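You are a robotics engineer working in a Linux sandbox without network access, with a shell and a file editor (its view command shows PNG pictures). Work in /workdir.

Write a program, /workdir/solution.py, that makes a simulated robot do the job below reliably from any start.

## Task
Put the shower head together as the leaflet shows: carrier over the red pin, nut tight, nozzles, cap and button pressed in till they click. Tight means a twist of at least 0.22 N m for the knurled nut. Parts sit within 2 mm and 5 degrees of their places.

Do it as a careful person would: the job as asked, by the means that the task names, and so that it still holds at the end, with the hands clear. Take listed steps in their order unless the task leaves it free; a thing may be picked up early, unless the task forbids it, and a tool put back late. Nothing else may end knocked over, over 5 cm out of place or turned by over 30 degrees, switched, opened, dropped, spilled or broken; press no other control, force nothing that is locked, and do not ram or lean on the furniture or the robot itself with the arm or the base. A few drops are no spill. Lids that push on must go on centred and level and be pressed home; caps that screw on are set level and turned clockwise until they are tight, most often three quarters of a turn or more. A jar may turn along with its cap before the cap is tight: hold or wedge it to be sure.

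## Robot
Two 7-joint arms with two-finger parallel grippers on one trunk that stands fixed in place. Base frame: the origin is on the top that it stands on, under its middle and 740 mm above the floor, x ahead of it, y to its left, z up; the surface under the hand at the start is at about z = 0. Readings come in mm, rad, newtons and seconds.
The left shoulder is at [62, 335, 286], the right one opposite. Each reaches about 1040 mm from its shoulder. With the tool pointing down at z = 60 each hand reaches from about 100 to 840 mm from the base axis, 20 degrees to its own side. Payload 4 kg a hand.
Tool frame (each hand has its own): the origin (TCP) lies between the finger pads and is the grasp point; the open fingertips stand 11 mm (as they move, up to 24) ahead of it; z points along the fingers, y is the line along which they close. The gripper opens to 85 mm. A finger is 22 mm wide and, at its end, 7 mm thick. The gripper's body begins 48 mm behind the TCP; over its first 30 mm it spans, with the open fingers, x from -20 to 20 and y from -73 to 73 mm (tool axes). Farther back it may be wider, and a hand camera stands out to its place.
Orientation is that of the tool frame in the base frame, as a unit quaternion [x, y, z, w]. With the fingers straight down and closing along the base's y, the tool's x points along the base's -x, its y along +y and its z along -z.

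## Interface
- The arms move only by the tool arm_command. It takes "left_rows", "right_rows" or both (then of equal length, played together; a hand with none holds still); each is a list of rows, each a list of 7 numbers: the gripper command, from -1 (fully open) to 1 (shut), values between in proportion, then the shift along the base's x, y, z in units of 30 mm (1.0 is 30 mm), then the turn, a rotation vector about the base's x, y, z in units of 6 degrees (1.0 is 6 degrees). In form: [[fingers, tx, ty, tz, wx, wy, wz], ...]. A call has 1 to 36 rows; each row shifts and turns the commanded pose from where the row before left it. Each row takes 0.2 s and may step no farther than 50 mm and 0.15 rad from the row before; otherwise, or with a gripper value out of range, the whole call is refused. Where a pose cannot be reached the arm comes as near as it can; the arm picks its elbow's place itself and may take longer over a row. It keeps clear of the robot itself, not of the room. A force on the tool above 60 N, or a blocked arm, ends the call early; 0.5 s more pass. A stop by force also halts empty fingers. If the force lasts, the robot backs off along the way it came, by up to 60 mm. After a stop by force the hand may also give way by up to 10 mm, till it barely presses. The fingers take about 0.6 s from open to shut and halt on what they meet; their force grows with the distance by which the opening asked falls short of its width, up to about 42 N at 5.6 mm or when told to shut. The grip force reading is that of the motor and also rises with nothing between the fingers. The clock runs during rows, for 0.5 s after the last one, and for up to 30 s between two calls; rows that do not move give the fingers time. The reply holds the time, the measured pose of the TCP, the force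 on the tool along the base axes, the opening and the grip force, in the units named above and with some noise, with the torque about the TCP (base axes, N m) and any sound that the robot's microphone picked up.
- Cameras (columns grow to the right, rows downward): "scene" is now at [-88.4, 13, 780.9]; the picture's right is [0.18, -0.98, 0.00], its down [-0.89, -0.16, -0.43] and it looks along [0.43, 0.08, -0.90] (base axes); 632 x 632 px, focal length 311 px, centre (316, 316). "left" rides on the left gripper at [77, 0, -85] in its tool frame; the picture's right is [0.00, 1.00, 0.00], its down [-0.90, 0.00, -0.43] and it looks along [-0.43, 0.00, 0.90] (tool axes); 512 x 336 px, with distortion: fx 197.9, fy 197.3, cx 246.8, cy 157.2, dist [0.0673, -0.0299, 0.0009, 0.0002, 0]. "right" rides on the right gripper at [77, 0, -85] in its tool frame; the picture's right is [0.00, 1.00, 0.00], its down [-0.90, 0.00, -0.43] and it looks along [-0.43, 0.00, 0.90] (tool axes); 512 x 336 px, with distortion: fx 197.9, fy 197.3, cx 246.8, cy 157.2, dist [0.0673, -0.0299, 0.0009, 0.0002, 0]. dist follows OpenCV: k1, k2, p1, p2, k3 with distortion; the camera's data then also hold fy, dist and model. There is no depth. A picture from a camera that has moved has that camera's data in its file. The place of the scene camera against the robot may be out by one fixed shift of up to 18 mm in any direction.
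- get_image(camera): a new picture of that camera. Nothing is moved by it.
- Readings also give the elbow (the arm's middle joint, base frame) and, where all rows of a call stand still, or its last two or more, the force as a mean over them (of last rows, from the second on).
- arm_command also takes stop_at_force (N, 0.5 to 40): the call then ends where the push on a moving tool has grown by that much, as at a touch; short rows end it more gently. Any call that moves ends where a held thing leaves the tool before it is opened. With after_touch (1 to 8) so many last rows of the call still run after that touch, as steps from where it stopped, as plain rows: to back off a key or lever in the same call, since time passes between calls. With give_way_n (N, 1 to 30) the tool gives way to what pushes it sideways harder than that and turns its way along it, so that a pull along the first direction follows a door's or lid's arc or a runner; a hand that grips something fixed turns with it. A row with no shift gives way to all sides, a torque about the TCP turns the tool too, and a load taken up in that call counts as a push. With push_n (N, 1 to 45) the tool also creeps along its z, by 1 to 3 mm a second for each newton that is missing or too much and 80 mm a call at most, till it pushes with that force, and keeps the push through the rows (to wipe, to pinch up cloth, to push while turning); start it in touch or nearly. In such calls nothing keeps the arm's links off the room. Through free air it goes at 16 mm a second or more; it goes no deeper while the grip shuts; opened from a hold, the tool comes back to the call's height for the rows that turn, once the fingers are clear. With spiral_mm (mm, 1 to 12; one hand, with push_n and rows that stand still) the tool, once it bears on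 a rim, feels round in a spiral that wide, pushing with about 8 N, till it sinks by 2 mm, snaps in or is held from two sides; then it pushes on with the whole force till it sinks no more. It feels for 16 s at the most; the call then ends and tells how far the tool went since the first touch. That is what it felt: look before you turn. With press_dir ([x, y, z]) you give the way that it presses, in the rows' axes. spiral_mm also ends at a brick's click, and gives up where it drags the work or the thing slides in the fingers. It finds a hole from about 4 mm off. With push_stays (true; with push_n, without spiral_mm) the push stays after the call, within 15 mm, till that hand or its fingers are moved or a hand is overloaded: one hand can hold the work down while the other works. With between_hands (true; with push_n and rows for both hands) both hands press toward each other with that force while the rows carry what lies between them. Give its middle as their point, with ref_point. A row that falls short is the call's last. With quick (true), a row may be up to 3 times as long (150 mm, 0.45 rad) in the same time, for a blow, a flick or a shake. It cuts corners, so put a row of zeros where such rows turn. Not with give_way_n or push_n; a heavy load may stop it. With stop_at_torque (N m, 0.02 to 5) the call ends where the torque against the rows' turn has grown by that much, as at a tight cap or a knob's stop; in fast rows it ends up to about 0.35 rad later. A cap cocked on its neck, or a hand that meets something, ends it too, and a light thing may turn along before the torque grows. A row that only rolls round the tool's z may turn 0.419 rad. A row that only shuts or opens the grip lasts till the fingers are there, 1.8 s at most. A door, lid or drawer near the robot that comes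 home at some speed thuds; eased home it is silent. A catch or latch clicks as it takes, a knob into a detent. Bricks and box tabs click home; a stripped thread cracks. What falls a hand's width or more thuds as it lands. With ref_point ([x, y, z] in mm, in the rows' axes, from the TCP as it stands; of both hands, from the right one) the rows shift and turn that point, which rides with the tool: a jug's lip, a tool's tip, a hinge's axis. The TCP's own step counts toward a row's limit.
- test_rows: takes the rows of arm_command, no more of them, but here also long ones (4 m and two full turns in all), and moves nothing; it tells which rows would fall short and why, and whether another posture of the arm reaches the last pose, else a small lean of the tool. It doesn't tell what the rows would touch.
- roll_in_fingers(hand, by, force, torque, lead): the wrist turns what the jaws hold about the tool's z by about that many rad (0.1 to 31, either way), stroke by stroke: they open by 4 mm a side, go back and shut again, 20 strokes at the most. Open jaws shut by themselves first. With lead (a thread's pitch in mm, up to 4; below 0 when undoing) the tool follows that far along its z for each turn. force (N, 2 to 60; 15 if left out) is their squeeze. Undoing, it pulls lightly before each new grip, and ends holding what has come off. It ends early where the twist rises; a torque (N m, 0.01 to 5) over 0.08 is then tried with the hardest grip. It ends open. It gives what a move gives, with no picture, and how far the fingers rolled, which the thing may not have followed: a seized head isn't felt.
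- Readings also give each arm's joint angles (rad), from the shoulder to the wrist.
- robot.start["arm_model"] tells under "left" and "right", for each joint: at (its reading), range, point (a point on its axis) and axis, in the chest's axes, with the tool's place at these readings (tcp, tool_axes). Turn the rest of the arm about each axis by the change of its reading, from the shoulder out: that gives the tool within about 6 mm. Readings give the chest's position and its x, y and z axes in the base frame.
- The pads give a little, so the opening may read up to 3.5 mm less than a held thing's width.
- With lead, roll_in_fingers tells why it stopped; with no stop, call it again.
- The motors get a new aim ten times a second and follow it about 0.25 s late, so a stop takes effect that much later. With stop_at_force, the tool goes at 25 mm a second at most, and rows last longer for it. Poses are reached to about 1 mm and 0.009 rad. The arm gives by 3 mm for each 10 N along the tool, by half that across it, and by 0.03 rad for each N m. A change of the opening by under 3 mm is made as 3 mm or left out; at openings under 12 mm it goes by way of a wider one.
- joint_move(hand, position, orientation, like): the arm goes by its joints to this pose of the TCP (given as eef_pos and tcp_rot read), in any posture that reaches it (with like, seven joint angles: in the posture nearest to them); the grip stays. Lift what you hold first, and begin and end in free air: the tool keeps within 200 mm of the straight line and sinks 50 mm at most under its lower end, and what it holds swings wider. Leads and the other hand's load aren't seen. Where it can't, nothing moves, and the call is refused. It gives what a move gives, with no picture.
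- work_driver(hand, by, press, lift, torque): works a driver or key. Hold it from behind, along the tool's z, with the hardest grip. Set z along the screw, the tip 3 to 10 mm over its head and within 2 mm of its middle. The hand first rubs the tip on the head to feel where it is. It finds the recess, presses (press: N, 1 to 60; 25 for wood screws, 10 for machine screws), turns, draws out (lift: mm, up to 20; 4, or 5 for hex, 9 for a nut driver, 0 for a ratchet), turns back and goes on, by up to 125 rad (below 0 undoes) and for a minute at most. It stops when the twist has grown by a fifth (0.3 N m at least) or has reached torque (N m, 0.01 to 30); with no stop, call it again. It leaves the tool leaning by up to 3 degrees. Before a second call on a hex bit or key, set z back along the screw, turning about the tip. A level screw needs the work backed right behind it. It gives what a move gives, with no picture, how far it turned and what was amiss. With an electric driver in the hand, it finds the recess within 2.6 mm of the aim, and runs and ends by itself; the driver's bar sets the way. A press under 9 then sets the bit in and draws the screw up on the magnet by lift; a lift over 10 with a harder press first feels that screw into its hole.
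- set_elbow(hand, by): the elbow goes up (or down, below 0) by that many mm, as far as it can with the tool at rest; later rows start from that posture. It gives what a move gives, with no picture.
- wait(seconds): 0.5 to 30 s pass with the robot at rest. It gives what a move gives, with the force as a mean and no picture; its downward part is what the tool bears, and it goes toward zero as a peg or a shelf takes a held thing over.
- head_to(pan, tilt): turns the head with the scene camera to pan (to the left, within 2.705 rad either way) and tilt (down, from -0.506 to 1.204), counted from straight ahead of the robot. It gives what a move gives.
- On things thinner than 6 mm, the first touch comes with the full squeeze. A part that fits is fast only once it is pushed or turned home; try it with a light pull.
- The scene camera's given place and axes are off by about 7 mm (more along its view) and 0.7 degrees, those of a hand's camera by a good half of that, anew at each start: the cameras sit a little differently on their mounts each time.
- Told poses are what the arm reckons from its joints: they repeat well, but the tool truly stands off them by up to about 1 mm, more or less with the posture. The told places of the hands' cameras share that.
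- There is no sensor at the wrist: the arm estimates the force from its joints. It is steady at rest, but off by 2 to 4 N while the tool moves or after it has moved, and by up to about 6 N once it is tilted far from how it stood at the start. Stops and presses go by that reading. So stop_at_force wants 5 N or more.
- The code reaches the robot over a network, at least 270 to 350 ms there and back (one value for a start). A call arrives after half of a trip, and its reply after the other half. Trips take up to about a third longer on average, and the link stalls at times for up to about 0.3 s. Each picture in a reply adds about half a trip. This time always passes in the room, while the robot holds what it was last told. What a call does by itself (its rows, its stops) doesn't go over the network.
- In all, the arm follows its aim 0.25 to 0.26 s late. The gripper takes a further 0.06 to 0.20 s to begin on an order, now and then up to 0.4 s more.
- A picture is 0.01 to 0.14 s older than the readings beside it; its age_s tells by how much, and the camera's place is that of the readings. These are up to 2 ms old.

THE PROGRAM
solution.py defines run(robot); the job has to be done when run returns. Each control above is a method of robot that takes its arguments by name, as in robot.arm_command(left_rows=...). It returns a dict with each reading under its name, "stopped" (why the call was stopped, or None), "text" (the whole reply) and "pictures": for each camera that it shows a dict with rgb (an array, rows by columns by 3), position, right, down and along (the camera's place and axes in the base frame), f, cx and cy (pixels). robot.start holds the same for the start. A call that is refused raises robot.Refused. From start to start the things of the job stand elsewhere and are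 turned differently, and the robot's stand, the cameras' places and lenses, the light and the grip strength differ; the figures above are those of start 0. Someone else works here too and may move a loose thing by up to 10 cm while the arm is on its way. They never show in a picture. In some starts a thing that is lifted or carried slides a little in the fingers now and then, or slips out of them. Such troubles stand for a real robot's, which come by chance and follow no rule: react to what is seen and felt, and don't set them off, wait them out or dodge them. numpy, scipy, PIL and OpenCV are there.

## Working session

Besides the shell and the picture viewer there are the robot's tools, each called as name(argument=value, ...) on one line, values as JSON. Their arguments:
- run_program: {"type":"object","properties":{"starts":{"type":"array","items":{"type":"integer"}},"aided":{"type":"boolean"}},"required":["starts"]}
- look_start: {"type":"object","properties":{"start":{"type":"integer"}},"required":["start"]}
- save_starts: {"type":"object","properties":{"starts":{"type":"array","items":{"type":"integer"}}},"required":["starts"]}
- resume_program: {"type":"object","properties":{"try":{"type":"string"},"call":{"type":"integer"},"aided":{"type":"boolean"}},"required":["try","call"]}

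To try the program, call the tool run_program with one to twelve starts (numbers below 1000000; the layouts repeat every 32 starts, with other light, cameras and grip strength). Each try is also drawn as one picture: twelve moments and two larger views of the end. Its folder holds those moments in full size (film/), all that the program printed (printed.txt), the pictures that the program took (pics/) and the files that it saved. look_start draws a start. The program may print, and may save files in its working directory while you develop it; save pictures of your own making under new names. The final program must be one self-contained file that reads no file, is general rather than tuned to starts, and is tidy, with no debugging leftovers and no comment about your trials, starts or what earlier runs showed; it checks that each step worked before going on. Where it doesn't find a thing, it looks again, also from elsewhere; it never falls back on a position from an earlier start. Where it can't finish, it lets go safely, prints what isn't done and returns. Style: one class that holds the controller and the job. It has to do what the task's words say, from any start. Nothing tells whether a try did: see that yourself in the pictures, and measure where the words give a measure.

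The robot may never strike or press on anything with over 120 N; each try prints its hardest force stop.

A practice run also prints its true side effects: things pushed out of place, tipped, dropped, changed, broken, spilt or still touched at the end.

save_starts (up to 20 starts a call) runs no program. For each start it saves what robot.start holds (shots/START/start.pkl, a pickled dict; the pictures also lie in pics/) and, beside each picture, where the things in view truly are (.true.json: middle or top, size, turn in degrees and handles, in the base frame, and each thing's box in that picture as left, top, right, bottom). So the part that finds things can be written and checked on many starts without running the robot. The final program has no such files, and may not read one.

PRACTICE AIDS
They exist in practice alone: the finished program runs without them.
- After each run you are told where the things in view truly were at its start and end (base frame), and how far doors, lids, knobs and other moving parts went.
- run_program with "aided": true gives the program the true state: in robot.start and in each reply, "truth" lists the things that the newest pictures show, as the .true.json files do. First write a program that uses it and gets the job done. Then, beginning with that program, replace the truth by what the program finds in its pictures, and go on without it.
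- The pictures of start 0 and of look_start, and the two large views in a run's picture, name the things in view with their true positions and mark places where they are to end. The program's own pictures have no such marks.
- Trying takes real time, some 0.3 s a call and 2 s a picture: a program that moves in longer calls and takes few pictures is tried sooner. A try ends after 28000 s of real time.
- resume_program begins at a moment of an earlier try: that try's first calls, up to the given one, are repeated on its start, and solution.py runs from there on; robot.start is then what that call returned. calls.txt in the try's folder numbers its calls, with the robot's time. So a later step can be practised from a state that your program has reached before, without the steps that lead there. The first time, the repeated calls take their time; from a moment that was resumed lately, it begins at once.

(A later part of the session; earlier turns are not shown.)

```bash
cd /workdir; cat src/b_vision.py
```

```text
# ---------------------------------------------------------------------------------- vision

View = namedtuple('View', 'camera lens rgb labels')
Thing = namedtuple('Thing', 'name pose score inspected', defaults=(False,))


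def project(view, points):
    """Pixel positions of points in the base frame; those behind the camera land far outside."""
    local = (points - view.camera[:3, 3]) @ view.camera[:3, :3]
    depth = np.maximum(local[..., 2], 1e-3)
    x, y = local[..., 0] / depth, local[..., 1] / depth
    fx, fy, cx, cy, k1, k2, p1, p2, k3 = view.lens
    r2 = np.minimum(x * x + y * y, 3.0)
    gain = 1 + r2 * (k1 + r2 * (k2 + r2 * k3)) + 2 * (p1 * y + p2 * x).clip(-0.01, 0.01)
    return np.stack([cx + fx * (x * gain + p2 * r2), cy + fy * (y * gain + p1 * r2)], -1)


def make_view(picture, mount):
    """A picture with its camera's mount corrected and each pixel's nearest colour."""
    camera = pose(picture['position'])
    camera[:3, :3] = np.transpose([picture['right'], picture['down'], picture['along']])
    lens = (picture['f'], picture.get('fy', picture['f']), picture['cx'], picture['cy'],
            *picture.get('dist', [0.0] * 5))
    rgb = np.asarray(picture['rgb'], np.float32)
    logs = np.log(cv2.GaussianBlur(cv2.resize(rgb, None, fx=2, fy=2), (0, 0), 0.9) + 8)
    shades = np.dstack([logs[..., 1] - logs[..., 0], logs[..., 1] - logs[..., 2], logs.mean(2)])
    greenish = shades[(shades[..., 0] > 0.08) & (shades[..., 1] > 0.1) & (logs[..., 1] > 4)]
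    if len(greenish):
        shades -= np.median(greenish[::7], axis=0)
    gaps = [np.square(shades - np.float32(colour)) @ np.float32([1, 1, 0.03])
            for colour in COLOURS.values()]
    return View(camera @ nudge(mount), lens, rgb / 255, np.argmin(gaps, axis=0).astype(np.uint8))


def hide_fingers(view, tool, opening):
    sections = finger_sections(opening)
    for side, pair in product((-1, 1), zip(sections, sections[1:])):
        corners = np.vstack([lattice((-half, half), (side * inner, side * outer), z)
                             for z, half, inner, outer in pair])
        pixels = (2 * project(view, transform(tool, corners)) + 0.5).clip(-9999, 9999)
        hull = cv2.convexHull(pixels.round().astype(np.int32))
        cv2.fillConvexPoly(view.labels, hull, HIDDEN)
        cv2.polylines(view.labels, [hull], True, HIDDEN, 9)


def labels_at(view, points):
    column, row = np.moveaxis((2 * project(view, points) + 1).clip(-1, 9999).astype(int), -1, 0)
    rows, columns = view.labels.shape
    inside = (row > 5) & (row < rows - 6) & (column > 5) & (column < columns - 6)
    return np.where(inside, view.labels[row * inside, column * inside], HIDDEN)


def shows(labels, colours, unseen=0.0):
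    """1 where a label is one of the colours, 0 where it is another, unseen where it is hidden."""
    return np.float32([name in colours.split() for name in COLOURS] + [unseen])[labels]


def rgb_at(view, pixels):
    pixels = pixels.astype(np.float32)
    return cv2.remap(view.rgb, pixels[..., 0], pixels[..., 1], cv2.INTER_LINEAR,
                     borderMode=cv2.BORDER_REPLICATE)


def ground_map(view, centre, reach, z, cell):
    """The labels on a level square, and the points they belong to."""
    steps = np.arange(-reach, reach + cell, cell)
    points = lattice(centre[0] + steps, centre[1] + steps, z).reshape(len(steps), len(steps), 3)
    return labels_at(view, points), points


def band_mean(image, inner, outer, cell):
    """For each cell, the image's mean between two radii round it."""
    steps = np.arange(-int(outer / cell) - 1, int(outer / cell) + 2) * cell
    radius = np.hypot(*np.meshgrid(steps, steps))
    kernel = (np.minimum(radius - inner, outer - radius) / cell + 0.5).clip(0, 1)
    return cv2.filter2D(image, -1, np.float32(kernel / kernel.sum()))


def detect_discs(view, centre, reach, cell=2.0):
    """The ring, the carrier and the spray face, each as a band of its colour."""
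    things = []
    for name, base in [('ring', REST_HEIGHT), *product(DISCS, [0])]:
        part = PARTS[name]
        inner, outer, z = part.band
        labels, points = ground_map(view, centre, reach + 80, base + z, cell)
        score = band_mean(shows(labels, part.colour, 0.3), inner, outer, cell) * (
            band_mean(shows(labels, TABLE, 0.5), outer + 8, outer + 16, cell) / 0.7).clip(0, 1) ** 2
        place = points.reshape(-1, 3)[score.argmax()]
        if score.max() > 0.4 and norm(place[:2] - centre[:2]) < reach:
            things.append(Thing(name, pose((*place[:2], base)), float(score.max())))
    return list({thing.name: thing for thing in sorted(things, key=lambda thing: thing.score)}.values())


def name_blob(labels, width, pixel):
    """Which small part a blob is, by its colours and its width; blur narrows a dark one."""
    for name, least in (('limiter', 0.25), ('jet nozzle', 0.25), ('button', 0.2), ('filter', 0.5)):
        if shows(labels, PARTS[name].colour).mean() > least and width < 34:
            return name
    if shows(labels, 'white').mean() > 0.35 and width < 29:
        return 'rain nozzle'
    dark = shows(labels, 'black grey').mean() > 0.8
    return 'nut' if dark and width + 2.5 * pixel > 32 else 'cap'


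def detect_small_parts(view, centre, reach, cell=1.5):
    """The small parts, each as an island in the table's colour."""
    labels, points = ground_map(view, centre, reach + 40, 9, cell)
    count, islands, boxes, _ = cv2.connectedComponentsWithStats(np.uint8(1 - shows(labels, TABLE)))
    things = []
    for index in range(1, count):
        if boxes[index, 2:4].max() * cell > 70 or boxes[index, 4] * cell ** 2 < 110:
            continue
        area, colours = points[islands == index], labels[islands == index]
        sight = area.mean(0) - view.camera[:3, 3]
        frame = pose(yaw=np.degrees(np.arctan2(sight[1], sight[0])))
        local = area @ frame[:3, :3]
        place = transform(frame, (local.min(0) + local.max(0)) / 2) * (1, 1, 0)
        pixel = norm(sight) / view.lens[0]
        width = np.ptp(local[:, 1]) + cell - pixel
        fill = len(area) * cell ** 2 / np.prod(np.ptp(local[:, :2], axis=0) + cell)
        if norm(place[:2] - centre[:2]) < reach and 8 < width < 48 and HIDDEN not in colours:
            things.append(Thing(name_blob(colours, width, pixel), pose(place), float(fill)))
    return things


def detect_parts(view, centre, reach, blocks):
    """The parts that lie within reach of centre, clear of the fixed things."""
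    discs = detect_discs(view, centre, reach)
    small = [thing for thing in detect_small_parts(view, centre, reach)
             if all(distance(thing.pose, disc.pose) > 66 for disc in discs)]
    return [thing for thing in discs + small if clearance(thing.pose[None, :3, 3], blocks) > 0]


def match_pattern(view, pattern, guess, reach, turn):
    """The pose near the guess at which the pattern's colours fit best, and the share that fits."""
    total = sum(weight for _, _, weight in pattern)
    for count in (9, 5, 5):
        shifts = lattice(*(np.linspace(-r, r, 2 * count + 1) for r in reach), 0)
        trials = []
        for yaw in np.linspace(-turn, turn, max(7, int(turn / 3) + 1)):
            scores = sum(weight * shows(labels_at(view, transform(
                guess, shifts[:, None] + transform(pose(yaw=yaw), points))), colours, 0.4).mean(1)
                for points, colours, weight in pattern)
            trials.append((scores.max() / total, yaw, shifts[scores.argmax()]))
        score, yaw, shift = max(trials, key=lambda trial: trial[0])
        guess, reach, turn = guess @ pose(shift, yaw), np.divide(reach, count - 2), min(turn / 2, 6)
    return guess, score


def detect_body(view, centre, reach):
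    """The body's pose within reach of centre, and the share of its pattern that fits."""
    labels, points = ground_map(view, centre, reach + 150, 15, 4.0)
    score = (band_mean(shows(labels, 'blue'), 75, 105, 4.0)
             * band_mean(shows(labels, METAL), 0, 55, 4.0)
             * band_mean(shows(labels, TABLE, 0.5), 120, 150, 4.0))
    guess = pose((*points.reshape(-1, 3)[score.argmax(), :2], 0))
    return match_pattern(view, body_pattern(), guess, (40, 40), 180)


def outline_points(view, outline, frame, hubs=()):
    """An outline's points and normals in its own frame, and which of them the camera sees."""
    eye = transform(inv(frame), view.camera[:3, 3])
    near = ((eye[:2] - outline[:, :2]) * outline[:, 2:4]).sum(1) > 0
    points = np.column_stack([outline[:, :2], np.where(near, outline[:, 4], outline[:, 5])])
    seen = labels_at(view, transform(frame, points)) != HIDDEN
    for radius, z in hubs:
        crossing = points + (eye - points) * ((z - points[:, 2:]) / (eye[2] - points[:, 2:]))
        seen &= (points[:, 2] >= z) | (norm(crossing[:, :2], axis=1) > radius)
    return points, np.column_stack([outline[:, 2:4], np.zeros(len(outline))]), seen


def find_edges(view, outline, frame, hubs, reach):
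    """For the outline's visible points, the picture's edges within reach pixels across it."""
    points, normals, seen = outline_points(view, outline, frame, hubs)
    pixels = project(view, transform(frame, points))
    along = project(view, transform(frame, points + 0.1 * np.cross((0, 0, 1), normals))) - pixels
    along /= norm(along, axis=1, keepdims=True) + 1e-9
    across = along[:, ::-1] * (-1, 1)
    offsets = np.arange(-reach - 1, reach + 1.01, 0.25)
    line = pixels[:, None] + offsets[:, None] * across[:, None]
    profile = sum(rgb_at(view, line + step * along[:, None]) for step in (-1, 0, 1)) / 3
    slope = 4 * gaussian_filter1d(profile, 2.0, axis=1, order=1)
    sign = outline[:, 6:]
    strength = np.where(sign == 0, norm(slope, axis=2) / np.sqrt(3), sign * slope.mean(2))
    before, middle, after = strength[:, 3:-5], strength[:, 4:-4], strength[:, 5:-3]
    peaks = middle * ((middle >= before) & (middle > after))
    best = np.arange(len(points)), np.argmax(peaks * np.exp(-(offsets[4:-4] / reach) ** 2), 1)
    curve = np.minimum(before[best] - 2 * middle[best] + after[best], -1e-9)
    offset = offsets[4:-4][best[1]] + 0.125 * ((before[best] - after[best]) / curve).clip(-1, 1)
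    good = seen & (peaks[best] > 0.012)
    return points[good], (pixels + offset[:, None] * across)[good], across[good], seen.sum()


def fit_edges(scene, outline, hubs, spread, reaches):
    """The numbers for which scene(numbers), a list of (view, pose), puts the outline on edges.

    spread is how far each number may be from 0. Also gives the share of the outline that fits.
    """
    def misses(numbers, edges):
        return np.concatenate([((project(view, transform(frame, points)) - pixels) * across).sum(1)
                               for (view, frame), (points, pixels, across, _)
                               in zip(scene(numbers * spread), edges)])

    scaled = np.zeros(len(spread))
    for reach in reaches:
        edges = [find_edges(view, outline, frame, hubs, reach)
                 for view, frame in scene(scaled * spread)]
        scaled = least_squares(lambda x: np.append(misses(x, edges), 0.2 * x), scaled,
                               loss='cauchy', f_scale=reach / 5).x
    visible = max(sum(edge[3] for edge in edges), len(outline) / 4)
    return scaled * spread, np.sum(np.abs(misses(scaled, edges)) < 0.8) / visible


def fit_pose(view, outline, frame, spread, hubs=(), reaches=(4, 2.5, 1.5)):
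    """Refines a pose along and about its own axes, each by about its spread."""
    change, quality = fit_edges(lambda numbers: [(view, frame @ nudge(numbers))],
                                outline, hubs, np.array(spread, float), reaches)
    return frame @ nudge(change), quality


def contrast(view, outline, frame, hubs):
    """The mean difference in colour across an outline."""
    points, normals, seen = outline_points(view, outline, frame, hubs)
    outer, inner = rgb_at(view, project(view, transform(frame, [points + normals, points - normals])))
    return np.sum(norm(outer - inner, axis=1) * seen) / max(seen.sum(), 1)


def locate(view, name, guess):
    """The exact pose of a part that lies flat near the guess, and the share of outline that fits."""
    part = PARTS[name]
    frame, quality = fit_pose(view, part.rim, guess, (5, 5, 0, 0, 0, 0))
    if len(part.holes):
        frame = max((frame @ pose(yaw=yaw) for yaw in range(120)),
                    key=lambda trial: contrast(view, part.holes, trial, part.hubs))
        frame, quality = fit_pose(view, np.vstack([part.rim, part.holes]), frame,
                                  (2, 2, 0, 0, 0, 3), part.hubs, (2.5, 1.5))
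    if name == 'carrier':
        frame = max((frame @ pose(yaw=yaw) for yaw in (0, 120, 240)),
                    key=lambda trial: contrast(view, PIN_HOLE, trial, part.hubs))
    return frame, quality


RAYS = np.array([polar(1, angle)[:2] for angle in range(0, 360, 15)], np.float32)


def silhouette_fit(views, name, lies, blur):
    """How well the pictures show a part that lies as each row says: its middle and its axis."""
    centres, axes = lies[:, :3], lies[:, 3:]
    across = np.cross(axes, (0.6, 0.8, 0.03))
    across /= norm(across, axis=1, keepdims=True)
    points = centres[:, None] + hull_points(name) @ np.stack([across, np.cross(axes, across), axes], 1)
    fits = weights = 0
    for view in views:
        middle = project(view, centres)[:, None]
        spans = (np.float32(project(view, points) - middle) @ RAYS.T).max(1)
        radii = (spans[:, None] / (RAYS @ RAYS.T).clip(0.01)).min(2)
        scale = view.lens[0] / norm(centres - view.camera[:3, 3], axis=1, keepdims=True)
        layers = np.dstack([shows(view.labels, PARTS[name].colour), shows(view.labels, TABLE),
                            view.labels != HIDDEN])
        layers = cv2.resize(layers, None, fx=0.5, fy=0.5, interpolation=cv2.INTER_AREA)
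        layers, rgb = (cv2.GaussianBlur(image, (0, 0), blur) for image in (layers, view.rgb))
        inner, deep, outer = (np.float32(middle + (radii + offset)[..., None] * RAYS) for offset in (
            -0.8 - blur, -(3 if name == 'ring' else 4.5) * scale, 0.8 + blur))
        inside, core, outside = (cv2.remap(layers, at, None, cv2.INTER_LINEAR) for at in (inner, deep, outer))
        edge = norm(cv2.remap(rgb, inner, None, cv2.INTER_LINEAR)
                    - cv2.remap(rgb, outer, None, cv2.INTER_LINEAR), axis=2)
        seen = inside[..., 2] * outside[..., 2]
        own = ((core[..., 0] * seen).sum(1) / (0.6 * seen.sum(1) + 1e-6)).clip(0, 1)
        fit = 0.4 + 0.3 * np.tanh(edge / 0.15) + 0.3 * (outside - inside)[..., 1] - 0.5 * outside[..., 0]
        fits += own * np.mean(fit * seen, axis=1)
        weights += seen.mean(1)
    return fits / np.maximum(weights, 1.5)


def on_table(name, lies):
    """The nearest ways in which a part can rest on the table."""
    part, lies = PARTS[name], lies.copy()
    tilts = np.array([0, 70, 90, 180] if part.profile else [0, 90, 180])
    tilt = tilts[np.abs(np.degrees(np.arccos(lies[:, 5:])) - tilts).argmin(1)]
    for each in tilts:
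        lies[tilt == each, 2] = -underside(name, lying(name, (0, 0, 0), 0, each))
    lies[:, 3:5] *= (np.sin(np.radians(tilt)) / (norm(lies[:, 3:5], axis=1) + 1e-9))[:, None]
    lies[:, 5] = np.cos(np.radians(tilt))
    return lies


def best_lie(views, name, centre, reach, taken, settle):
    """The pose within reach of centre that fits best, of those that settle allows, and its fit."""
    random = np.random.default_rng(0)
    count = int(min(1500 + 3 * reach ** 2, 20000))
    lies = np.hstack([centre + random.uniform(-reach, reach, (count, 3)), random.normal(size=(count, 3))])
    lies[:, 2] = random.uniform(4, min(centre[2] + reach, 95), count)
    if name in DISCS:
        lies[:, 5] = 4
    scale = np.repeat([1, 1 / PARTS[name].radius], 3)
    for spread in (4, 4, 3, 3, 2, 2, 1.5, 1.5, 1, 0.7, 0.5, 0.3):
        lies[:, 3:] /= norm(lies[:, 3:], axis=1, keepdims=True)
        lies = settle(lies)
        fits = silhouette_fit(views, name, lies, max(0.7 * spread, 0.6))
        for place in taken if name not in DISCS else ():
            fits[norm(lies[:, :3] - place, axis=1) < 9] = 0
        best = lies[np.argsort(-fits)[:40]]
        lies = np.vstack([best, np.repeat(best, 20, 0) + spread * scale * random.normal(size=(800, 6))])
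    x, y, z = best[0, 3:]
    return lying(name, best[0, :3], *np.degrees([np.arctan2(-y, -x), np.arccos(z)])), fits.max()


def find_lie(views, name, centre, reach, taken):
    """A part that may lie in any way within reach of centre: its likeliest pose, and its fit."""
    resting, resting_fit = best_lie(views, name, centre, reach, taken, lambda lies: on_table(name, lies))
    free, free_fit = best_lie(views, name, centre, reach, taken, lambda lies: lies)
    if resting_fit > free_fit - (0.12 if underside(name, free) < 4 else 0.03):
        return resting, resting_fit
    return free, free_fit


def marking(view, name, frame):
    """How uneven the upper end of a standing part looks where its top bears marks."""
    spots = np.array([polar(radius, angle, PARTS[name].height) for angle in range(0, 360, 5)
                      for radius in np.linspace(*MARKS[name], 8)])
    shade = np.log(rgb_at(view, project(view, transform(frame, spots[None])))[0].mean(1) + 0.03)
    return np.std(shade - spots @ np.linalg.lstsq(spots, shade, rcond=None)[0])


def fit_held(view, name, tool, hold):
    """The pose in the tool frame of a held ring, carrier or spray face, and the share that fits."""
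    part = PARTS[name]
    pads = pose((0, 0, fingertip(part.width) - 3))
    if name == 'ring':
        trials = [pads @ nudge((0, 0, 0, *turn)) @ inv(pads) @ hold
                  for turn in product(range(-12, 13, 2), repeat=3)]
        wall = transform(tool, [transform(trial, loop(RING_WALL, 3)) for trial in trials])
        hold = trials[shows(labels_at(view, wall), part.colour, 0.5).mean(1).argmax()]

    def moved(numbers):
        return pads @ nudge(numbers) @ inv(pads) @ hold

    spread = (3, 1, 2, 3, 3, 3) if name == 'ring' else (2, 0.5, 1, 1, 2, 2)
    numbers, quality = fit_edges(lambda numbers: [(view, tool @ moved(numbers))],
                                 np.vstack([part.rim, *part.holes]), part.hubs,
                                 np.array(spread, float), (4, 2.5, 1.5))
    return (moved(numbers) if name == 'ring' or np.abs(numbers).max() > 1.5 else hold), quality
```

```bash
cd /workdir; cat src/c_plan.py; cat dev/build.sh dev/drop.sh dev/x_drop.py dev/wrap.py
```

```text
# ---------------------------------------------------------------------------------- steps and grips

# place: where the part's underside ends, on the body or on the carrier; yaws: how it may be
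# turned there; entry: how far above its place it can first meet a rim; clicks: a push fit
Step = namedtuple('Step', 'name place yaws entry clicks on_carrier', defaults=(False, False))
ANY_YAW = range(0, 360, 15)


def nozzle_step(name, pocket):
    angle = np.degrees(np.arctan2(pocket[1], pocket[0]))
    return Step(name, (*pocket[:2], 3), (angle - 90, angle + 90), 5.8, True, True)


STEPS = [Step('filter', (*INLET, 16), (0, 180), 9.5),
         Step('limiter', (*INLET, 31), (0, 180), 5),
         Step('ring', (0, 0, 40), ANY_YAW, 6),
         Step('carrier', (0, 0, 46), (0,), 27),
         *(nozzle_step('rain nozzle', pocket) for pocket in RAIN_POCKETS),
         *(nozzle_step('jet nozzle', pocket) for pocket in JET_POCKETS),
         Step('spray face', (0, 0, -6), (0, 120, 240), 17, on_carrier=True),
         Step('nut', (0, 0, 68), ANY_YAW, 5),
         Step('cap', (0, 0, 73.7), ANY_YAW, 6.2, True),
         Step('button', (*BUTTON_HOLE, 32.4), ANY_YAW, 5.4, True)]

THREAD_PITCH, NUT_TORQUE = 1.25, 0.35
HOVER = 135.0
TILTS = (0, 8, -8, 15, -15, 22, -22, 30, -30, 38, 46, 54, 61, 68)
# The tilts at which a part can be set down, each with a penalty for the work that is then left.
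RESTS = {0: 0, 15: 25, -15: 25, 80: 100, -80: 100, 90: 105, -90: 105, 180: 200}

# hold: the part's pose in the tool frame; final: good for setting the part in its place
Grip = namedtuple('Grip', 'tool opening hold final')


def hover_over(tool):
    """The tool lifted, and drawn back along its fingers till it passes over everything."""
    tool = raised(tool, 25)
    return tool @ pose((0, 0, -np.clip((HOVER - tool[2, 3]) / -tool[2, 2], 0, 175)))


def viewpoint(tool):
    """Where the hand looks at a part from: with the camera straight over it, if it is upright."""
    return hover_over(tool) @ pose((0 if tilt_of(tool @ DOWN) > 1 else -60, 0, 0))


def stands(thing):
    """Whether a part is upright on the table, or the ring flat on its rest."""
    heights = (0, REST_HEIGHT) if thing.name == 'ring' else (0,)
    return any(np.allclose(thing.pose[2], (0, 0, 1, z), atol=0.01) for z in heights)


def rests_for(name, hold, tilts=(-31, 62)):
    """The ways to set a held part down that keep the tool's tilt within the given range."""
    slant = np.degrees(np.arctan2(hold[0, 2], -hold[2, 2]))
    if name in DISCS:
        return {0: 0}
    return {tilt: penalty for tilt, penalty in RESTS.items()
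            if tilts[0] < (slant + tilt + 180) % 360 - 180 < tilts[1]}


def grips_for(thing):
    """All grips on a part, each with a penalty. A leaning finger holds it near its lower corner."""
    part, base, centre = PARTS[thing.name], thing.pose, middle_of(thing)
    least, usual, greatest = part.grip
    on_side, upset = 40 < tilt_of(base) < 140, tilt_of(base) > 40
    if upset:
        base = pose((*centre[:2], underside(thing.name, base)), np.degrees(np.arctan2(-base[0, 1], base[1, 1])))
        least = usual = 2.5
        greatest = part.radius - 2 if on_side else greatest
    for tilt, yaw, side in product(TILTS, ANY_YAW, (-1, 1) if thing.name == 'ring' else (0,)):
        corner = FINGER_HALF_WIDTH * np.clip(tilt / 45, -1, 1)
        overhang = (FINGER_HALF_WIDTH - abs(corner)) * np.sin(np.radians(abs(tilt)))
        skew = abs((yaw + 90) % 180 - 90) if on_side else 0
        width = np.hypot(part.width, part.height) if skew else part.width
        lowest = least if tilt else usual
        for height in np.arange(lowest, greatest + 0.1, 1.5 if greatest - lowest < 5 else 3):
            tool = (base @ pose((0, 0, height + overhang), yaw, tilt) @ DOWN
                    @ pose((corner, side * RING_WALL, -fingertip(part.width))))
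            hold = inv(tool) @ thing.pose
            if not len(part.holes):
                slant = np.degrees(np.arctan2(hold[0, 2], -hold[2, 2]))
                hold = pose(transform(inv(tool), centre)) @ DOWN @ lying(thing.name, (0, 0, 0), 0, -slant)
            final = thing.name == 'ring' or stands(thing) and not tilt
            penalty = (min(rests_for(thing.name, hold).values(), default=300) + abs(tilt) / 4 if upset
                       else abs(tilt) + 28 * bool(tilt)) + 5 * (height - lowest) + 2 * skew
            yield penalty, Grip(tool, width + 13, hold, final)
            yield penalty + 12, Grip(tool, width + 6, hold, final)


#!/bin/bash
# build.sh [final | extra.py]
cd /workdir
cat src/a_model.py src/b_vision.py src/c_plan.py src/d_job.py > solution.py
if [ "$1" != final ]; then
  printf '\n\nEXTRA_TRACE = ()\nALWAYS_MARK = True\ndef MAIN(job): job.run()\n' >> solution.py
  [ -n "$1" ] && cat $1 >> solution.py
  cat dev/wrap.py >> solution.py
fi
python3 -c "import ast;ast.parse(open('solution.py').read())"; python3 -m pyflakes solution.py 2>/dev/null | head
#!/bin/bash
# drop.sh MODE SEED ONLY
cd /workdir; (echo "MODE='$1'; SEED=${2:-0}; ONLY=(${3}); SKIP=True"; cat dev/x_drop.py) > /tmp/x.py; dev/build.sh /tmp/x.py
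def MAIN(job):
    rng = np.random.default_rng(int(abs(job.state['left_eef_pos'][0]) * 10) + SEED)
    insert = job.insert; done = set()
    def dropping(step):
        k = len(job.remaining)
        if k in done or (ONLY and step.name not in ONLY) or (k in (9, 6) and SKIP):
            return insert(step)
        done.add(k)
        body = job.body[job.hand]
        if MODE == 'table':
            way = (body - job.tool())[:3, 3] * (1, 1, 0); d = norm(way); way /= d
            far = np.clip(d - (190 if step.name in DISCS else 130), 0, 200) * rng.uniform(0.3, 1)
            job.move(pose(way * far) @ job.aim[job.hand]); speed = 20 if far > 0 else -20
        else:
            cost, seat = job.plan_seat(job.hand, step, job.hold); T = hover_over(seat @ inv(job.hold))
            a = rng.uniform(0, 360); way = np.array(polar(1, a)); speed = rng.uniform(0, 15)
            job.travel(pose(-way * rng.uniform(10, 110 if step.name in DISCS else 70)) @ T)
        name = job.held; job.held = None; where = (job.tool() @ job.hold)[:3, 3]
        f = 1 - 2 * (job.reading('gripper_width') + 14) / 85; s = (way * speed / 30).tolist()
        job.call('arm_command', **{job.hand + '_rows': [[1, *s, 0, 0, 0]] + [[f, *s, 0, 0, 0]] * 3})
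        job.opening[job.hand] = job.reading('gripper_width'); job.aim[job.hand] = job.tool()
        job.upset[name] = where + way * speed * 3
        raise RuntimeError('DROP')
    job.insert = dropping
    job.survey()
    while job.remaining:
        try: job.do_step(job.remaining[0])
        except RuntimeError as e:
            print('GAVE UP', e)
            if job.remaining[0].name in ('carrier', 'spray face'): break
        job.remaining.pop(0)
    job.park()


# ==== development wrapper (not part of the final program)
import pickle as _pk, time as _tm, traceback as _tb
np.set_printoptions(suppress=True, precision=1, linewidth=200)
_LOG = []; _VIEWS = []; _J = [None]; _N = [0]; _ODD = [None]
def _log(*a):
    _LOG.append(' '.join(str(x) for x in a))
_print = print
def print(*a):
    _log('PRINT', *a); _print(f'[{_J[0].state["t"]:.0f}s c{_N[0]}]', *a)
def _p6(T): return np.r_[T[:3, 3], yaw_of(T), np.degrees(np.arccos(np.clip(abs(T[2, 2]), 0, 1)))]
class _Robot:
    def __init__(s, r): s._r = r; s.start = r.start; s.Refused = r.Refused
    def __getattr__(s, name):
        def f(**kw):
            j = _J[0]; h = j.hand; _N[0] += 1
            try: out = getattr(s._r, name)(**kw)
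            except s.Refused as e:
                _log(f'  c{_N[0]} {name} REFUSED', str(e)[:200]); raise
            if name == 'get_image':
                cam = kw['camera']; p = out['pictures'][cam]
                _VIEWS.append(dict(n=_N[0], cam=cam, pic={k: v for k, v in p.items() if k != 'rgb'}, png=cv2.imencode('.png', np.asarray(p['rgb']))[1], tool=j.tool(), w=j.reading('gripper_width'), mount=j.mount[cam].copy(), held=j.held, hold=None if j.hold is None else j.hold.copy(), body=j.body.get(h), by=_tb.extract_stack()[-3 if 0 else -1].name, stack=[x.name for x in _tb.extract_stack()[-8:]], truth=out.get('truth')))
                _log(f'  c{_N[0]} look {cam} #{len(_VIEWS) - 1}')
                _TN = {'water filter':'filter','flow limiter':'limiter','sealing ring':'ring','nozzle carrier':'carrier','knurled nut':'nut','trim cap':'cap','mode button':'button'}
                tr = out.get('truth') or []
                if j.held and cam != 'scene':
                    c = transform(j.tool() @ j.hold, (0, 0, PARTS[j.held].height / 2))
                    m = [t for t in tr if _TN.get(t['name'], t['name']) == j.held and norm(t['centre'] - c) < 30]
                    if m:
                        m = min(m, key=lambda t: norm(t['centre'] - c)); _log('    true', *((m['centre'] - c) @ j.tool()[:3, :3]).round(1), m['tilt'])
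                odd = [f"{t['name']}{t['centre']}/{t['tilt']}" for t in tr if t.get('tilt', 0) > 20]
                if odd and odd != _ODD[0]: _log('    odd', *odd); _ODD[0] = odd
                return out
            if name == 'test_rows':
                _log(f'  c{_N[0]} test_rows', {k: v for k, v in out.items() if k != 'pictures'}); return out
            extra = [x[:160] for x in out['text'].split('\n') if not x.startswith(('left_', 'right_', 't:', 'chest', 'head pan', 'left joints', 'right joints', 'stopped in', 'stops so'))]
            opt = {k: v for k, v in kw.items() if not k.endswith('_rows') and k not in ('hand', 'position', 'orientation', 'like')}
            T = pose(out[h + '_eef_pos']); T[:3, :3] = Rotation.from_quat(out[h + '_tcp_rot']).as_matrix()
            _log(f'  c{_N[0]} {out["t"]:.0f}s {h[0]} {name[:5]}', opt or '', _p6(T), 'F', np.array(out[h + '_contact_force']).round().astype(int), 'w', out[h + '_gripper_width'], ('q %s' % np.array(out[h + '_joint angles'])) if name != 'arm_command' else '', ('STOP ' + out['stopped'][:80]) if out['stopped'] else '', extra or '')
            return out
        return f
def _trace(name):
    orig = getattr(ShowerHeadJob, name)
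    def f(self, *a, **k):
        _log(name, *[x if isinstance(x, str) else getattr(x, 'name', '') for x in a[:1]])
        return orig(self, *a, **k)
    setattr(ShowerHeadJob, name, f)
for _n in ('do_step', 'pick', 'insert', 'put_down', 'press', 'park', 'measure_hold', 'check_seat', 'recover', 'calibrate', 'inspect', 'look_at', 'screw_on', *EXTRA_TRACE):
    if hasattr(ShowerHeadJob, _n): _trace(_n)
_fit = fit_edges
def fit_edges(scene, outline, hubs, spread, reaches):
    n, q = _fit(scene, outline, hubs, spread, reaches); _log('    fit', np.array2string(n, precision=2), f'q{q:.2f}'); return n, q
_ts = ShowerHeadJob.take_stock
def _take(self, *a, **k):
    r = _ts(self, *a, **k); _log('    seen', ' '.join(f'{t.name[:4]}({t.pose[0, 3]:.0f},{t.pose[1, 3]:.0f})' for t in r), 'known', len(self.things)); return r
ShowerHeadJob.take_stock = _take
_mv = ShowerHeadJob.move
def _move(self, target, *a, **k):
    r = _mv(self, target, *a, **k); _LOG[-1] += ' err ' + str(self.tool()[:3, 3] - target[:3, 3]); return r
ShowerHeadJob.move = _move
_ho = ShowerHeadJob.height_over
def _hov(self, *a):
    r = _ho(self, *a); _log(f'    height_over {r:.2f}'); return r
ShowerHeadJob.height_over = _hov
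_INSP = []; _FITS = []
_TN = {'water filter':'filter','flow limiter':'limiter','sealing ring':'ring','nozzle carrier':'carrier','knurled nut':'nut','trim cap':'cap','mode button':'button'}
_bl = best_lie
def best_lie(*a, **k):
    r = _bl(*a, **k); _FITS.append(round(float(r[1]), 2)); return r
_fl = find_lie
def find_lie(views, name, centre, reach, taken, *a):
    _FITS.clear(); r, fit = _fl(views, name, centre, reach, taken, *a); idx = list(range(len(_VIEWS) - len(views), len(_VIEWS)))
    _INSP.append(dict(name=name, centre=centre, reach=reach, taken=taken, idx=idx))
    c = centre if r is None else transform(r, (0, 0, PARTS[name].height / 2))
    tr = [t for i in idx for t in (_VIEWS[i]['truth'] or []) if _TN.get(t['name'], t['name']) == name]
    t = min(tr, key=lambda t: norm(t['centre'] - c)) if tr else None
    _log(f'    lie #{len(_INSP) - 1}', _FITS, 'none' if r is None else f'{c.round().astype(int)} tilt {tilt_of(r):.0f}', '' if t is None else f"true {(t['centre'] - c).round().astype(int)} tilt {t['tilt']}")
    return r, fit
_mk = marking
def marking(view, name, frame):
    r = _mk(view, name, frame); c = frame[:3, 3]
    tr = [t for t in (_VIEWS[-1]['truth'] or []) if _TN.get(t['name'], t['name']) == name and norm(t['centre'] - c) < 30]
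    _VIEWS[-1]['mark'] = (name, frame); _log(f'    mark {name} {r:.3f}', tr[0]['tilt'] if tr else ''); return r
def _head(self, thing, _o=ShowerHeadJob.stands_on_its_head):
    if thing.name in MARKS and thing.name not in self.upset and ALWAYS_MARK:
        v = self.look(); marking(v, thing.name, locate(v, thing.name, thing.pose)[0])
    return _o(self, thing)
ShowerHeadJob.stands_on_its_head = _head
def run(robot):
    j = ShowerHeadJob(_Robot(robot)); _J[0] = j; t0 = _tm.process_time()
    try:
        MAIN(j)
    finally:
        _print(f'sim {j.state["t"]:.0f}s calls {_N[0]} pics {len(_VIEWS)} cpu {_tm.process_time() - t0:.0f}s')
        open('log.txt', 'w').write('\n'.join(_LOG) + '\n'); _pk.dump(_VIEWS, open('views.pkl', 'wb')); _pk.dump(_INSP, open('insp.pkl', 'wb'))
```

```bash
cd /workdir; sed -n 1,420p src/d_job.py
```

```text
# ---------------------------------------------------------------------------------- the job

class ShowerHeadJob:
    """Controls the robot and does the job. A step that goes wrong raises RuntimeError."""

    def __init__(self, robot):
        self.robot = robot
        self.state = robot.start
        self.hand = 'left'
        self.aim = {}
        self.opening = dict.fromkeys(SHOULDERS, FULL_OPENING)
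        self.mount = {camera: np.zeros(6) for camera in ('scene', *SHOULDERS)}
        self.body = {}
        self.carrier = pose((0, 0, COLLAR_TOP))
        self.fixtures = []
        self.ring_rest = []
        self.things = []
        self.fitted = []
        self.remaining = list(STEPS)
        self.upset = {}
        self.held = None
        self.hold = None
        self.clicked = False

    # ------------------------------------------------------------------------------ motion

    def call(self, control, **arguments):
        before = self.tool()
        self.state = getattr(self.robot, control)(**arguments)
        self.clicked |= any(line.startswith('heard') and ('snap' in line or 'click' in line)
                            for line in self.state['text'].splitlines())
        if self.held and (self.reading('gripper_width') < PARTS[self.held].width / 3
                          or 'left the tool' in (self.state['stopped'] or '')):
            self.upset[self.held] = ((0.25 * before + 0.75 * self.tool()) @ self.hold)[:3, 3]
            self.held, self.aim[self.hand] = None, self.tool()
            raise RuntimeError('it slipped out of the fingers')

    def reading(self, name):
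        return self.state[f'{self.hand}_{name}']

    def tool(self):
        frame = pose(self.reading('eef_pos'))
        frame[:3, :3] = Rotation.from_quat(self.reading('tcp_rot')).as_matrix()
        return frame

    def play(self, steps, **options):
        """Runs rows, each a shift and a rotation vector, with the working hand."""
        fingers = 1 - 2 * self.opening[self.hand] / FULL_OPENING
        rows = [[fingers, *(np.divide(step, (30, 30, 30, 6, 6, 6)).tolist())] for step in steps]
        self.call('arm_command', **{f'{self.hand}_rows': rows}, **options)

    def move(self, target, stride=35, **options):
        """Goes straight to a pose; tells whether the tool got there."""
        aim = self.aim[self.hand]
        way, turn = target[:3, 3] - aim[:3, 3], turn_between(aim, target)
        count = int(np.clip(np.ceil(max(norm(way) / stride, norm(turn) / 7)), 1, 36))
        self.play([np.append(way, turn) / count] * count, **options)
        short = self.state['stopped'] or 'out of reach' in self.state['text']
        self.aim[self.hand] = self.tool() if short else target
        return not short and norm(self.tool()[:3, 3] - target[:3, 3]) < 3

    def lift(self, height, **options):
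        return self.move(raised(self.aim[self.hand], height), **options)

    def push(self, force, **options):
        self.play([np.zeros(6)] * (2 if options else 8), push_n=force, **options)
        self.aim[self.hand] = self.tool()

    def travel(self, target):
        """Goes by the joints, through free air, to a pose; tells whether the tool got there."""
        angles = posture(self.hand, target)
        if angles is None:
            return False
        try:
            self.call('joint_move', hand=self.hand, position=target[:3, 3].tolist(),
                      orientation=Rotation.from_matrix(target[:3, :3]).as_quat().tolist(),
                      like=angles.tolist())
        except self.robot.Refused:
            return False
        arrived = not self.state['stopped'] and norm(self.tool()[:3, 3] - target[:3, 3]) < 3
        self.aim[self.hand] = target if arrived else self.tool()
        return arrived

    def set_fingers(self, opening):
        if opening != self.opening[self.hand]:
            self.opening[self.hand] = opening
            self.play([np.zeros(6)])

    def rise(self):
        """Lifts the tool straight out of the work, then back to the height for travel."""
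        if self.tool()[2, 3] < HOVER - 5:
            hover = hover_over(self.aim[self.hand])
            self.lift(25, stride=9)
            if hover[2, 3] > self.aim[self.hand][2, 3] + 1:
                self.move(hover)

    def park(self):
        self.rise()
        high = pose((500, SHOULDERS[self.hand][1], 600), tilt=40) @ DOWN
        if norm(self.tool()[:3, 3] - high[:3, 3]) > 10 and not self.travel(high):
            self.move(pose((420, SHOULDERS[self.hand][1] / 2, 400), yaw_of(self.tool())) @ DOWN)
            if not self.travel(high):
                raise RuntimeError(f'the {self.hand} arm cannot get out of the way')

    def use(self, hand):
        if hand != self.hand:
            self.park()
            self.hand = hand

    # ------------------------------------------------------------------------------ looking

    def look(self, camera=None):
        camera = camera or self.hand
        picture = self.robot.get_image(camera=camera)['pictures'][camera]
        view = make_view(picture, self.mount[camera])
        if camera == self.hand:
            hide_fingers(view, self.tool(), self.reading('gripper_width'))
        return view

    def look_at(self, spot, offsets, back):
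        """Pictures of a spot by a hand's camera, from places that far beside it and back from it."""
        points, blocks = hand_points(FULL_OPENING), self.obstacles()
        hands = sorted(SHOULDERS, key=lambda hand: hand != self.hand)
        for tilt, turn, hand in product((0, 20, 40, 55), (0, 45, -45, 90, -90, 140, -140), hands):
            frame = pose((*spot[:2], 0), heading(hand, spot) + turn)
            tools = [hover_over(frame @ pose((-x, y, 0), 0, tilt) @ DOWN @ pose((0, 0, -back)))
                     for x, y in offsets]
            tools = [tool for tool in tools if pose_cost(hand, [tool], points, blocks) < 40]
            if len(tools) > len(offsets) / 2:
                self.use(hand)
                self.set_fingers(FULL_OPENING)
                return [self.look() for tool in tools if self.travel(tool)]
        return []

    def take_stock(self, view, centre=None, reach=None):
        """Brings the list of loose parts up to date with a picture; gives those seen in it."""
        if centre is None:
            centre, reach = view.camera[:3, 3], 1.15 * view.camera[2, 3]
        seen = detect_parts(view, centre, reach, self.fixtures + ROBOT_BLOCKS)

        def outdated(thing):
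            part = PARTS[thing.name]
            spots = transform(thing.pose, loop(part.radius * 0.9, part.band[2]))
            gone = (shows(labels_at(view, spots), TABLE).mean() > 0.9
                    and norm(thing.pose[:2, 3] - centre[:2]) < reach - 25)
            return gone or any(distance(thing.pose, other.pose) < 22
                               or thing.name == other.name and 'nozzle' not in thing.name
                               and thing.name != 'cap' for other in seen)

        self.things = [thing for thing in self.things if not outdated(thing)] + seen
        return seen

    def survey(self):
        """Finds the body, calibrates the cameras on it, then finds the leaflet and the parts."""
        for self.hand in SHOULDERS:
            self.aim[self.hand] = self.tool()
            self.lift(max(380 - self.tool()[2, 3], 0))
        for self.hand in SHOULDERS:
            self.park()
        scene, rough = self.find_body()
        views = [self.calibrate('right', rough), self.calibrate('left', self.body['right'])]
        body = self.body['left']
        error = body[:3, 3] - detect_body(scene, body[:3, 3], 80)[0][:3, 3]
        self.mount['scene'][:3] = error @ scene.camera[:3, :3]
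        scene = scene._replace(camera=scene.camera @ nudge(self.mount['scene']))
        leaflet, _ = match_pattern(scene, leaflet_pattern(), body @ pose((265, 0, 0)), (70, 250), 18)
        self.fixtures = body_blocks(body) + leaflet_blocks(leaflet)
        self.take_stock(scene, body[:3, 3], 650)
        for view in views:
            self.take_stock(view)

    def find_body(self):
        for pan in (None, 0.0, 0.6, -0.6):
            if pan is not None:
                self.call('head_to', pan=pan, tilt=1.0)
            scene = self.look('scene')
            body, fit = detect_body(scene, (500, 0), 500)
            if fit > 0.6:
                return scene, body
        raise RuntimeError('the body was not found')

    def calibrate(self, hand, rough):
        """Measures a hand camera's mount and the body's pose from views all round the body."""
        self.use(hand)
        self.set_fingers(FULL_OPENING)
        centre, ahead = rough[:3, 3], heading(hand, rough[:3, 3])
        views, guesses = [], []
        for turn, back, side, z in ((0, 35, 0, 215), (-130, 40, 0, 125), (-65, 10, 30, 150),
                                    (0, 45, 0, 115), (65, 10, -30, 150), (130, 40, 0, 125)):
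            if self.travel(pose(centre, ahead + turn) @ pose((-back, side, z)) @ DOWN):
                views.append(self.look())
                guesses.append(detect_body(views[-1], centre, 60))
                centre = max(guesses, key=lambda guess: guess[1])[0][:3, 3]
        if len(views) < 4:
            raise RuntimeError(f'the {hand} hand cannot look at the body')
        body = max(guesses, key=lambda guess: guess[1])[0]
        body[:3, 3] = np.median([guess[0][:3, 3] for guess in guesses], axis=0)

        def scene(numbers):
            frame = body @ pose((*numbers[6:8], 0), numbers[8])
            return [(view._replace(camera=view.camera @ nudge(numbers)), frame) for view in views]

        numbers, quality = fit_edges(scene, BODY_OUTLINE, [(70, 40)],
                                     np.array([8, 8, 8, 1, 1, 1, 8, 8, 3.0]),
                                     (10, 7, 5, 3, 2, 1.5))
        if quality < 0.5:
            raise RuntimeError(f'the {hand} camera cannot be calibrated on the body')
        self.mount[hand] = numbers[:6]
        view, self.body[hand] = scene(numbers)[0]
        return view

    def known(self, name):
        return [thing for thing in self.things if thing.name == name]

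    def forget(self, thing):
        self.things = [other for other in self.things if other is not thing]

    def find(self, name):
        """A loose part of that name. Where one is missing, looks for it from further places."""
        wanted = sum(step.name == name for step in self.remaining) if name in self.upset else 1
        if len(self.known(name)) < wanted:
            for _ in self.search(name):
                if len(self.known(name)) >= wanted:
                    break
        if not self.known(name):
            raise RuntimeError(f'no {name} was found')
        return max(self.known(name), key=lambda thing: thing.score + 2 * thing.inspected
                   - distance(thing.pose, self.tool()) / 2000)

    def search(self, name):
        """Looks for a part in one place after another, and yields after each."""
        body = self.body[self.hand]
        likely = [transform(body, (x, 0, 20)) for x in (0, 140)]

        def scan(spot):
            for view in self.look_at(spot, [(30, 0)], 280):
                self.take_stock(view)

        if name in self.upset:
            yield scan(self.upset[name])
            yield self.inspect(name, [self.upset[name], *likely], 105)
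        self.park()
        yield self.take_stock(self.look('scene'), body[:3, 3], 650)
        for y, x in product((-250, 0, 250, -450, 450), (80, -120)):
            yield scan(transform(body, (x, y, 0)))
        yield self.inspect(name, [*likely, *map(middle_of, self.things)], 105)

    def inspect(self, name, spots, reach, before=None):
        """Finds how a part lies near one of the spots, on the table or on other things."""
        self.forget(before)
        taken = [middle_of(thing) for thing in self.fitted + self.known(name)]
        thing = Thing(name, None, 0.45, True)
        for index, spot in enumerate(spots):
            if thing.score < 0.8 and all(norm((spot - other)[:2]) > 40 for other in spots[:index]):
                views = self.look_at(spot, [(77, 0), (30, 90), (-40, 0), (30, -90)], 60)
                frame, fit = find_lie(views, name, spot, reach, taken) if views else (None, 0)
                thing = thing._replace(pose=frame, score=fit) if fit > thing.score else thing
        if thing.pose is None:
            return None
        up = (0, 0, 1) if before is None or abs(thing.pose[2, 2]) > 0.5 else before.pose[:3, 2]
        if not PARTS[name].profile and thing.pose[:3, 2] @ up < 0:
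            thing = turned_over(thing)
        self.things = [other for other in self.things if norm(middle_of(other) - middle_of(thing)) > 12]
        self.things.append(thing)
        return thing

    # ------------------------------------------------------------------------------ planning

    def obstacles(self, but=None):
        things = [thing for thing in self.things + self.fitted if thing is not but]
        ring_rest = [] if but is not None and but.name == 'ring' else self.ring_rest
        return sum(map(part_blocks, things), self.fixtures + ROBOT_BLOCKS + ring_rest)

    def seat(self, hand, step, yaw=0):
        carrier = self.carrier if step.on_carrier else pose()
        return self.body[hand] @ carrier @ pose(step.place, yaw)

    def plan_seat(self, hand, step, hold):
        """The cost and the pose of the handiest way to set a held part in its place."""
        body = self.body[hand]
        blocks = self.fixtures[len(body_blocks(body)):] + ROBOT_BLOCKS
        if step.name == 'ring':
            blocks = blocks + [block(body, *PIN, 56, radius=12)]
        points = hand_points(PARTS[step.name].width + 4)
        options = []
        for seat in (self.seat(hand, step, yaw) for yaw in step.yaws):
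            tool = seat @ inv(hold)
            options.append((pose_cost(hand, [tool, hover_over(tool)], points, blocks), seat))
        return min(options, key=lambda option: option[0])

    def plan_grip(self, thing, step, barred):
        """The best hand and grip for a part."""
        blocks, least, best = self.obstacles(but=thing), np.inf, None
        for (penalty, grip), hand in product(sorted(grips_for(thing), key=lambda option: option[0]), SHOULDERS):
            if penalty > least:
                break
            way = [grip.tool, raised(grip.tool, 22), hover_over(grip.tool)]
            cost = penalty + pose_cost(hand, way + [viewpoint(grip.tool)] * stands(thing),
                                       hand_points(grip.opening), blocks)
            cost += 6 if hand != self.hand else min(norm(turn_between(self.tool(), grip.tool)) / 10, 2)
            cost += 150 * sum(hand == other and norm(turn_between(tool, grip.tool)) < 20 for other, tool in barred)
            if cost < least and (not grip.final or self.plan_seat(hand, step, grip.hold)[0] < np.inf):
                least, best = cost, (hand, grip)
        if best is None:
            self.forget(thing)
            raise RuntimeError(f'the {thing.name} cannot be reached')
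        return best

    def plan_rests(self):
        """Poses in which the held part can be set on the free table, the best first."""
        name, part = self.held, PARTS[self.held]
        scene, blocks, points = self.look('scene'), self.obstacles(), hand_points(part.width + 13)
        area = np.vstack([loop(radius, 0) for radius in (10, part.radius + 25)])
        spots = lattice(np.arange(-240, 241, 30), np.arange(-420, 421, 30), 0)
        options = []
        for spot in transform(self.body[self.hand], spots):
            gap = clearance(spot[None], blocks) - part.radius
            if (gap < 20 or not 300 < norm((spot - SHOULDERS[self.hand])[:2]) < 680
                    or shows(labels_at(scene, area + spot), TABLE).mean() < 0.98):
                continue
            for (tilt, penalty), turn in product(rests_for(name, self.hold, (-39, 69)).items(),
                                                 (0, -25, 25, -60, 60, -90, 90, 120, -120, 180)):
                yaw = heading(self.hand, spot) + turn - (yaw_of(inv(self.hold)) if len(part.holes) else 0)
                frame = lying(name, spot, yaw, tilt)
                frame = raised(frame, -underside(name, frame))
                tool = frame @ inv(self.hold)
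                tool = raised(tool, max(-transform(tool, hand_points(part.width))[:, 2].min(), 0))
                cost = pose_cost(self.hand, [raised(tool, 1.5), hover_over(tool)], points, blocks)
                if cost < np.inf:
                    cost += (penalty + max(60 - gap, 0) / 2 + distance(tool, self.tool()) / 100
                             + norm(turn_between(self.tool(), tool)) / 20)
                    rest = lying(name, spot, yaw, tilt if abs(tilt) > 40 else 0)
                    options.append((cost, tool, raised(rest, -underside(name, rest))))
        return [option[1:] for option in sorted(options, key=lambda option: option[0])]

    # ------------------------------------------------------------------------------ handling

    def approach(self, step, barred):
        """Finds a part, looks at it closely and brings the open fingers over it."""
        thing, measured = self.find(step.name), False
        if step.name in self.upset and not thing.inspected:
            thing = self.inspect(step.name, [middle_of(thing)], 35, thing)
        for _ in range(8):
            if thing is None:
                raise RuntimeError(f'the {step.name} is no longer where it was')
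            hand, grip = self.plan_grip(thing, step, barred)
            place = viewpoint(grip.tool) if stands(thing) else hover_over(grip.tool)
            there = (measured and hand == self.hand and distance(self.tool(), place) < 30
                     and norm(turn_between(self.tool(), place)) < 20)
            self.use(hand)
            self.set_fingers(grip.opening)
            if there or self.travel(place):
                if stands(thing) and not there:
                    thing, measured = self.measure(thing), True
                    continue
                if self.move(hover_over(grip.tool)) and self.move(raised(grip.tool, 22), stride=25):
                    if not (grip.final and self.stands_on_its_head(thing)):
                        return thing, grip
                    self.forget(thing)
                    thing = turned_over(thing)
                    self.things.append(thing)
                    self.rise()
                    continue
            barred.append((hand, grip.tool))
            self.rise()
        raise RuntimeError(f'the hand did not get to the {step.name}')

    def measure(self, thing):
        """The standing part as the hand's camera now shows it; None if it is gone."""
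        view = self.look()
        seen = [other for other in self.take_stock(view) if other.name == thing.name]
        self.forget(thing)
        if not seen:
            return None
        nearest = min(seen, key=lambda other: distance(other.pose, thing.pose))
        frame, quality = locate(view, thing.name, nearest.pose)
        if quality < (0.6 if thing.name in DISCS else 0.35) and thing.name not in self.upset:
            self.upset[thing.name] = middle_of(nearest)
            raise RuntimeError(f'the {thing.name} does not seem to stand flat')
        self.forget(nearest)
        self.things.append(nearest._replace(pose=frame))
        return self.things[-1]

    def stands_on_its_head(self, thing):
        """Looks closely whether a part that has fallen shows the plain end of its two."""
        if thing.name not in MARKS or thing.name not in self.upset:
            return False
        view = self.look()
        return marking(view, thing.name, locate(view, thing.name, thing.pose)[0]) < 0.03

    def pick(self, step, barred):
        """Grips a part and lifts it; tells whether it can go to its place in this grip."""
        part = PARTS[step.name]
        thing, grip = self.approach(step, barred)
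        self.forget(thing)
        self.things.append(thing._replace(score=2.0, inspected=False))
        if step.name == 'ring' and not self.ring_rest:
            self.ring_rest = [block(thing.pose, 0, 0, REST_HEIGHT, radius=76)]
        if not self.move(grip.tool, stop_at_force=14):
            if self.tool()[2, 3] > grip.tool[2, 3] + 2:
                barred.append((self.hand, grip.tool))
                raise RuntimeError(f'the fingers met something beside the {step.name}')
            self.lift(1.5)
        self.set_fingers(0)
        least = part.width - 3.5 if stands(thing) else min(part.width, part.height) / 2
        if not least < self.reading('gripper_width') < grip.opening - 2.5:
            self.set_fingers(grip.opening)
            raise RuntimeError(f'the fingers did not get the {step.name}')
        self.forget(self.things[-1])
        self.held = step.name
        self.hold = pose(grip.tool[:3, :3].T @ (grip.tool - self.tool())[:3, 3] * (1, 0, 1)) @ grip.hold
        self.rise()
        return grip.final

    def measure_hold(self):
        """Measures how the ring, the carrier or the spray face lies in the fingers."""
        part, view, tool = PARTS[self.held], self.look(), self.tool()
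        frame, quality = fit_held(view, self.held, tool, self.hold)
        if quality < 0.5:
            raise RuntimeError(f'the {self.held} does not lie well in the fingers')
```

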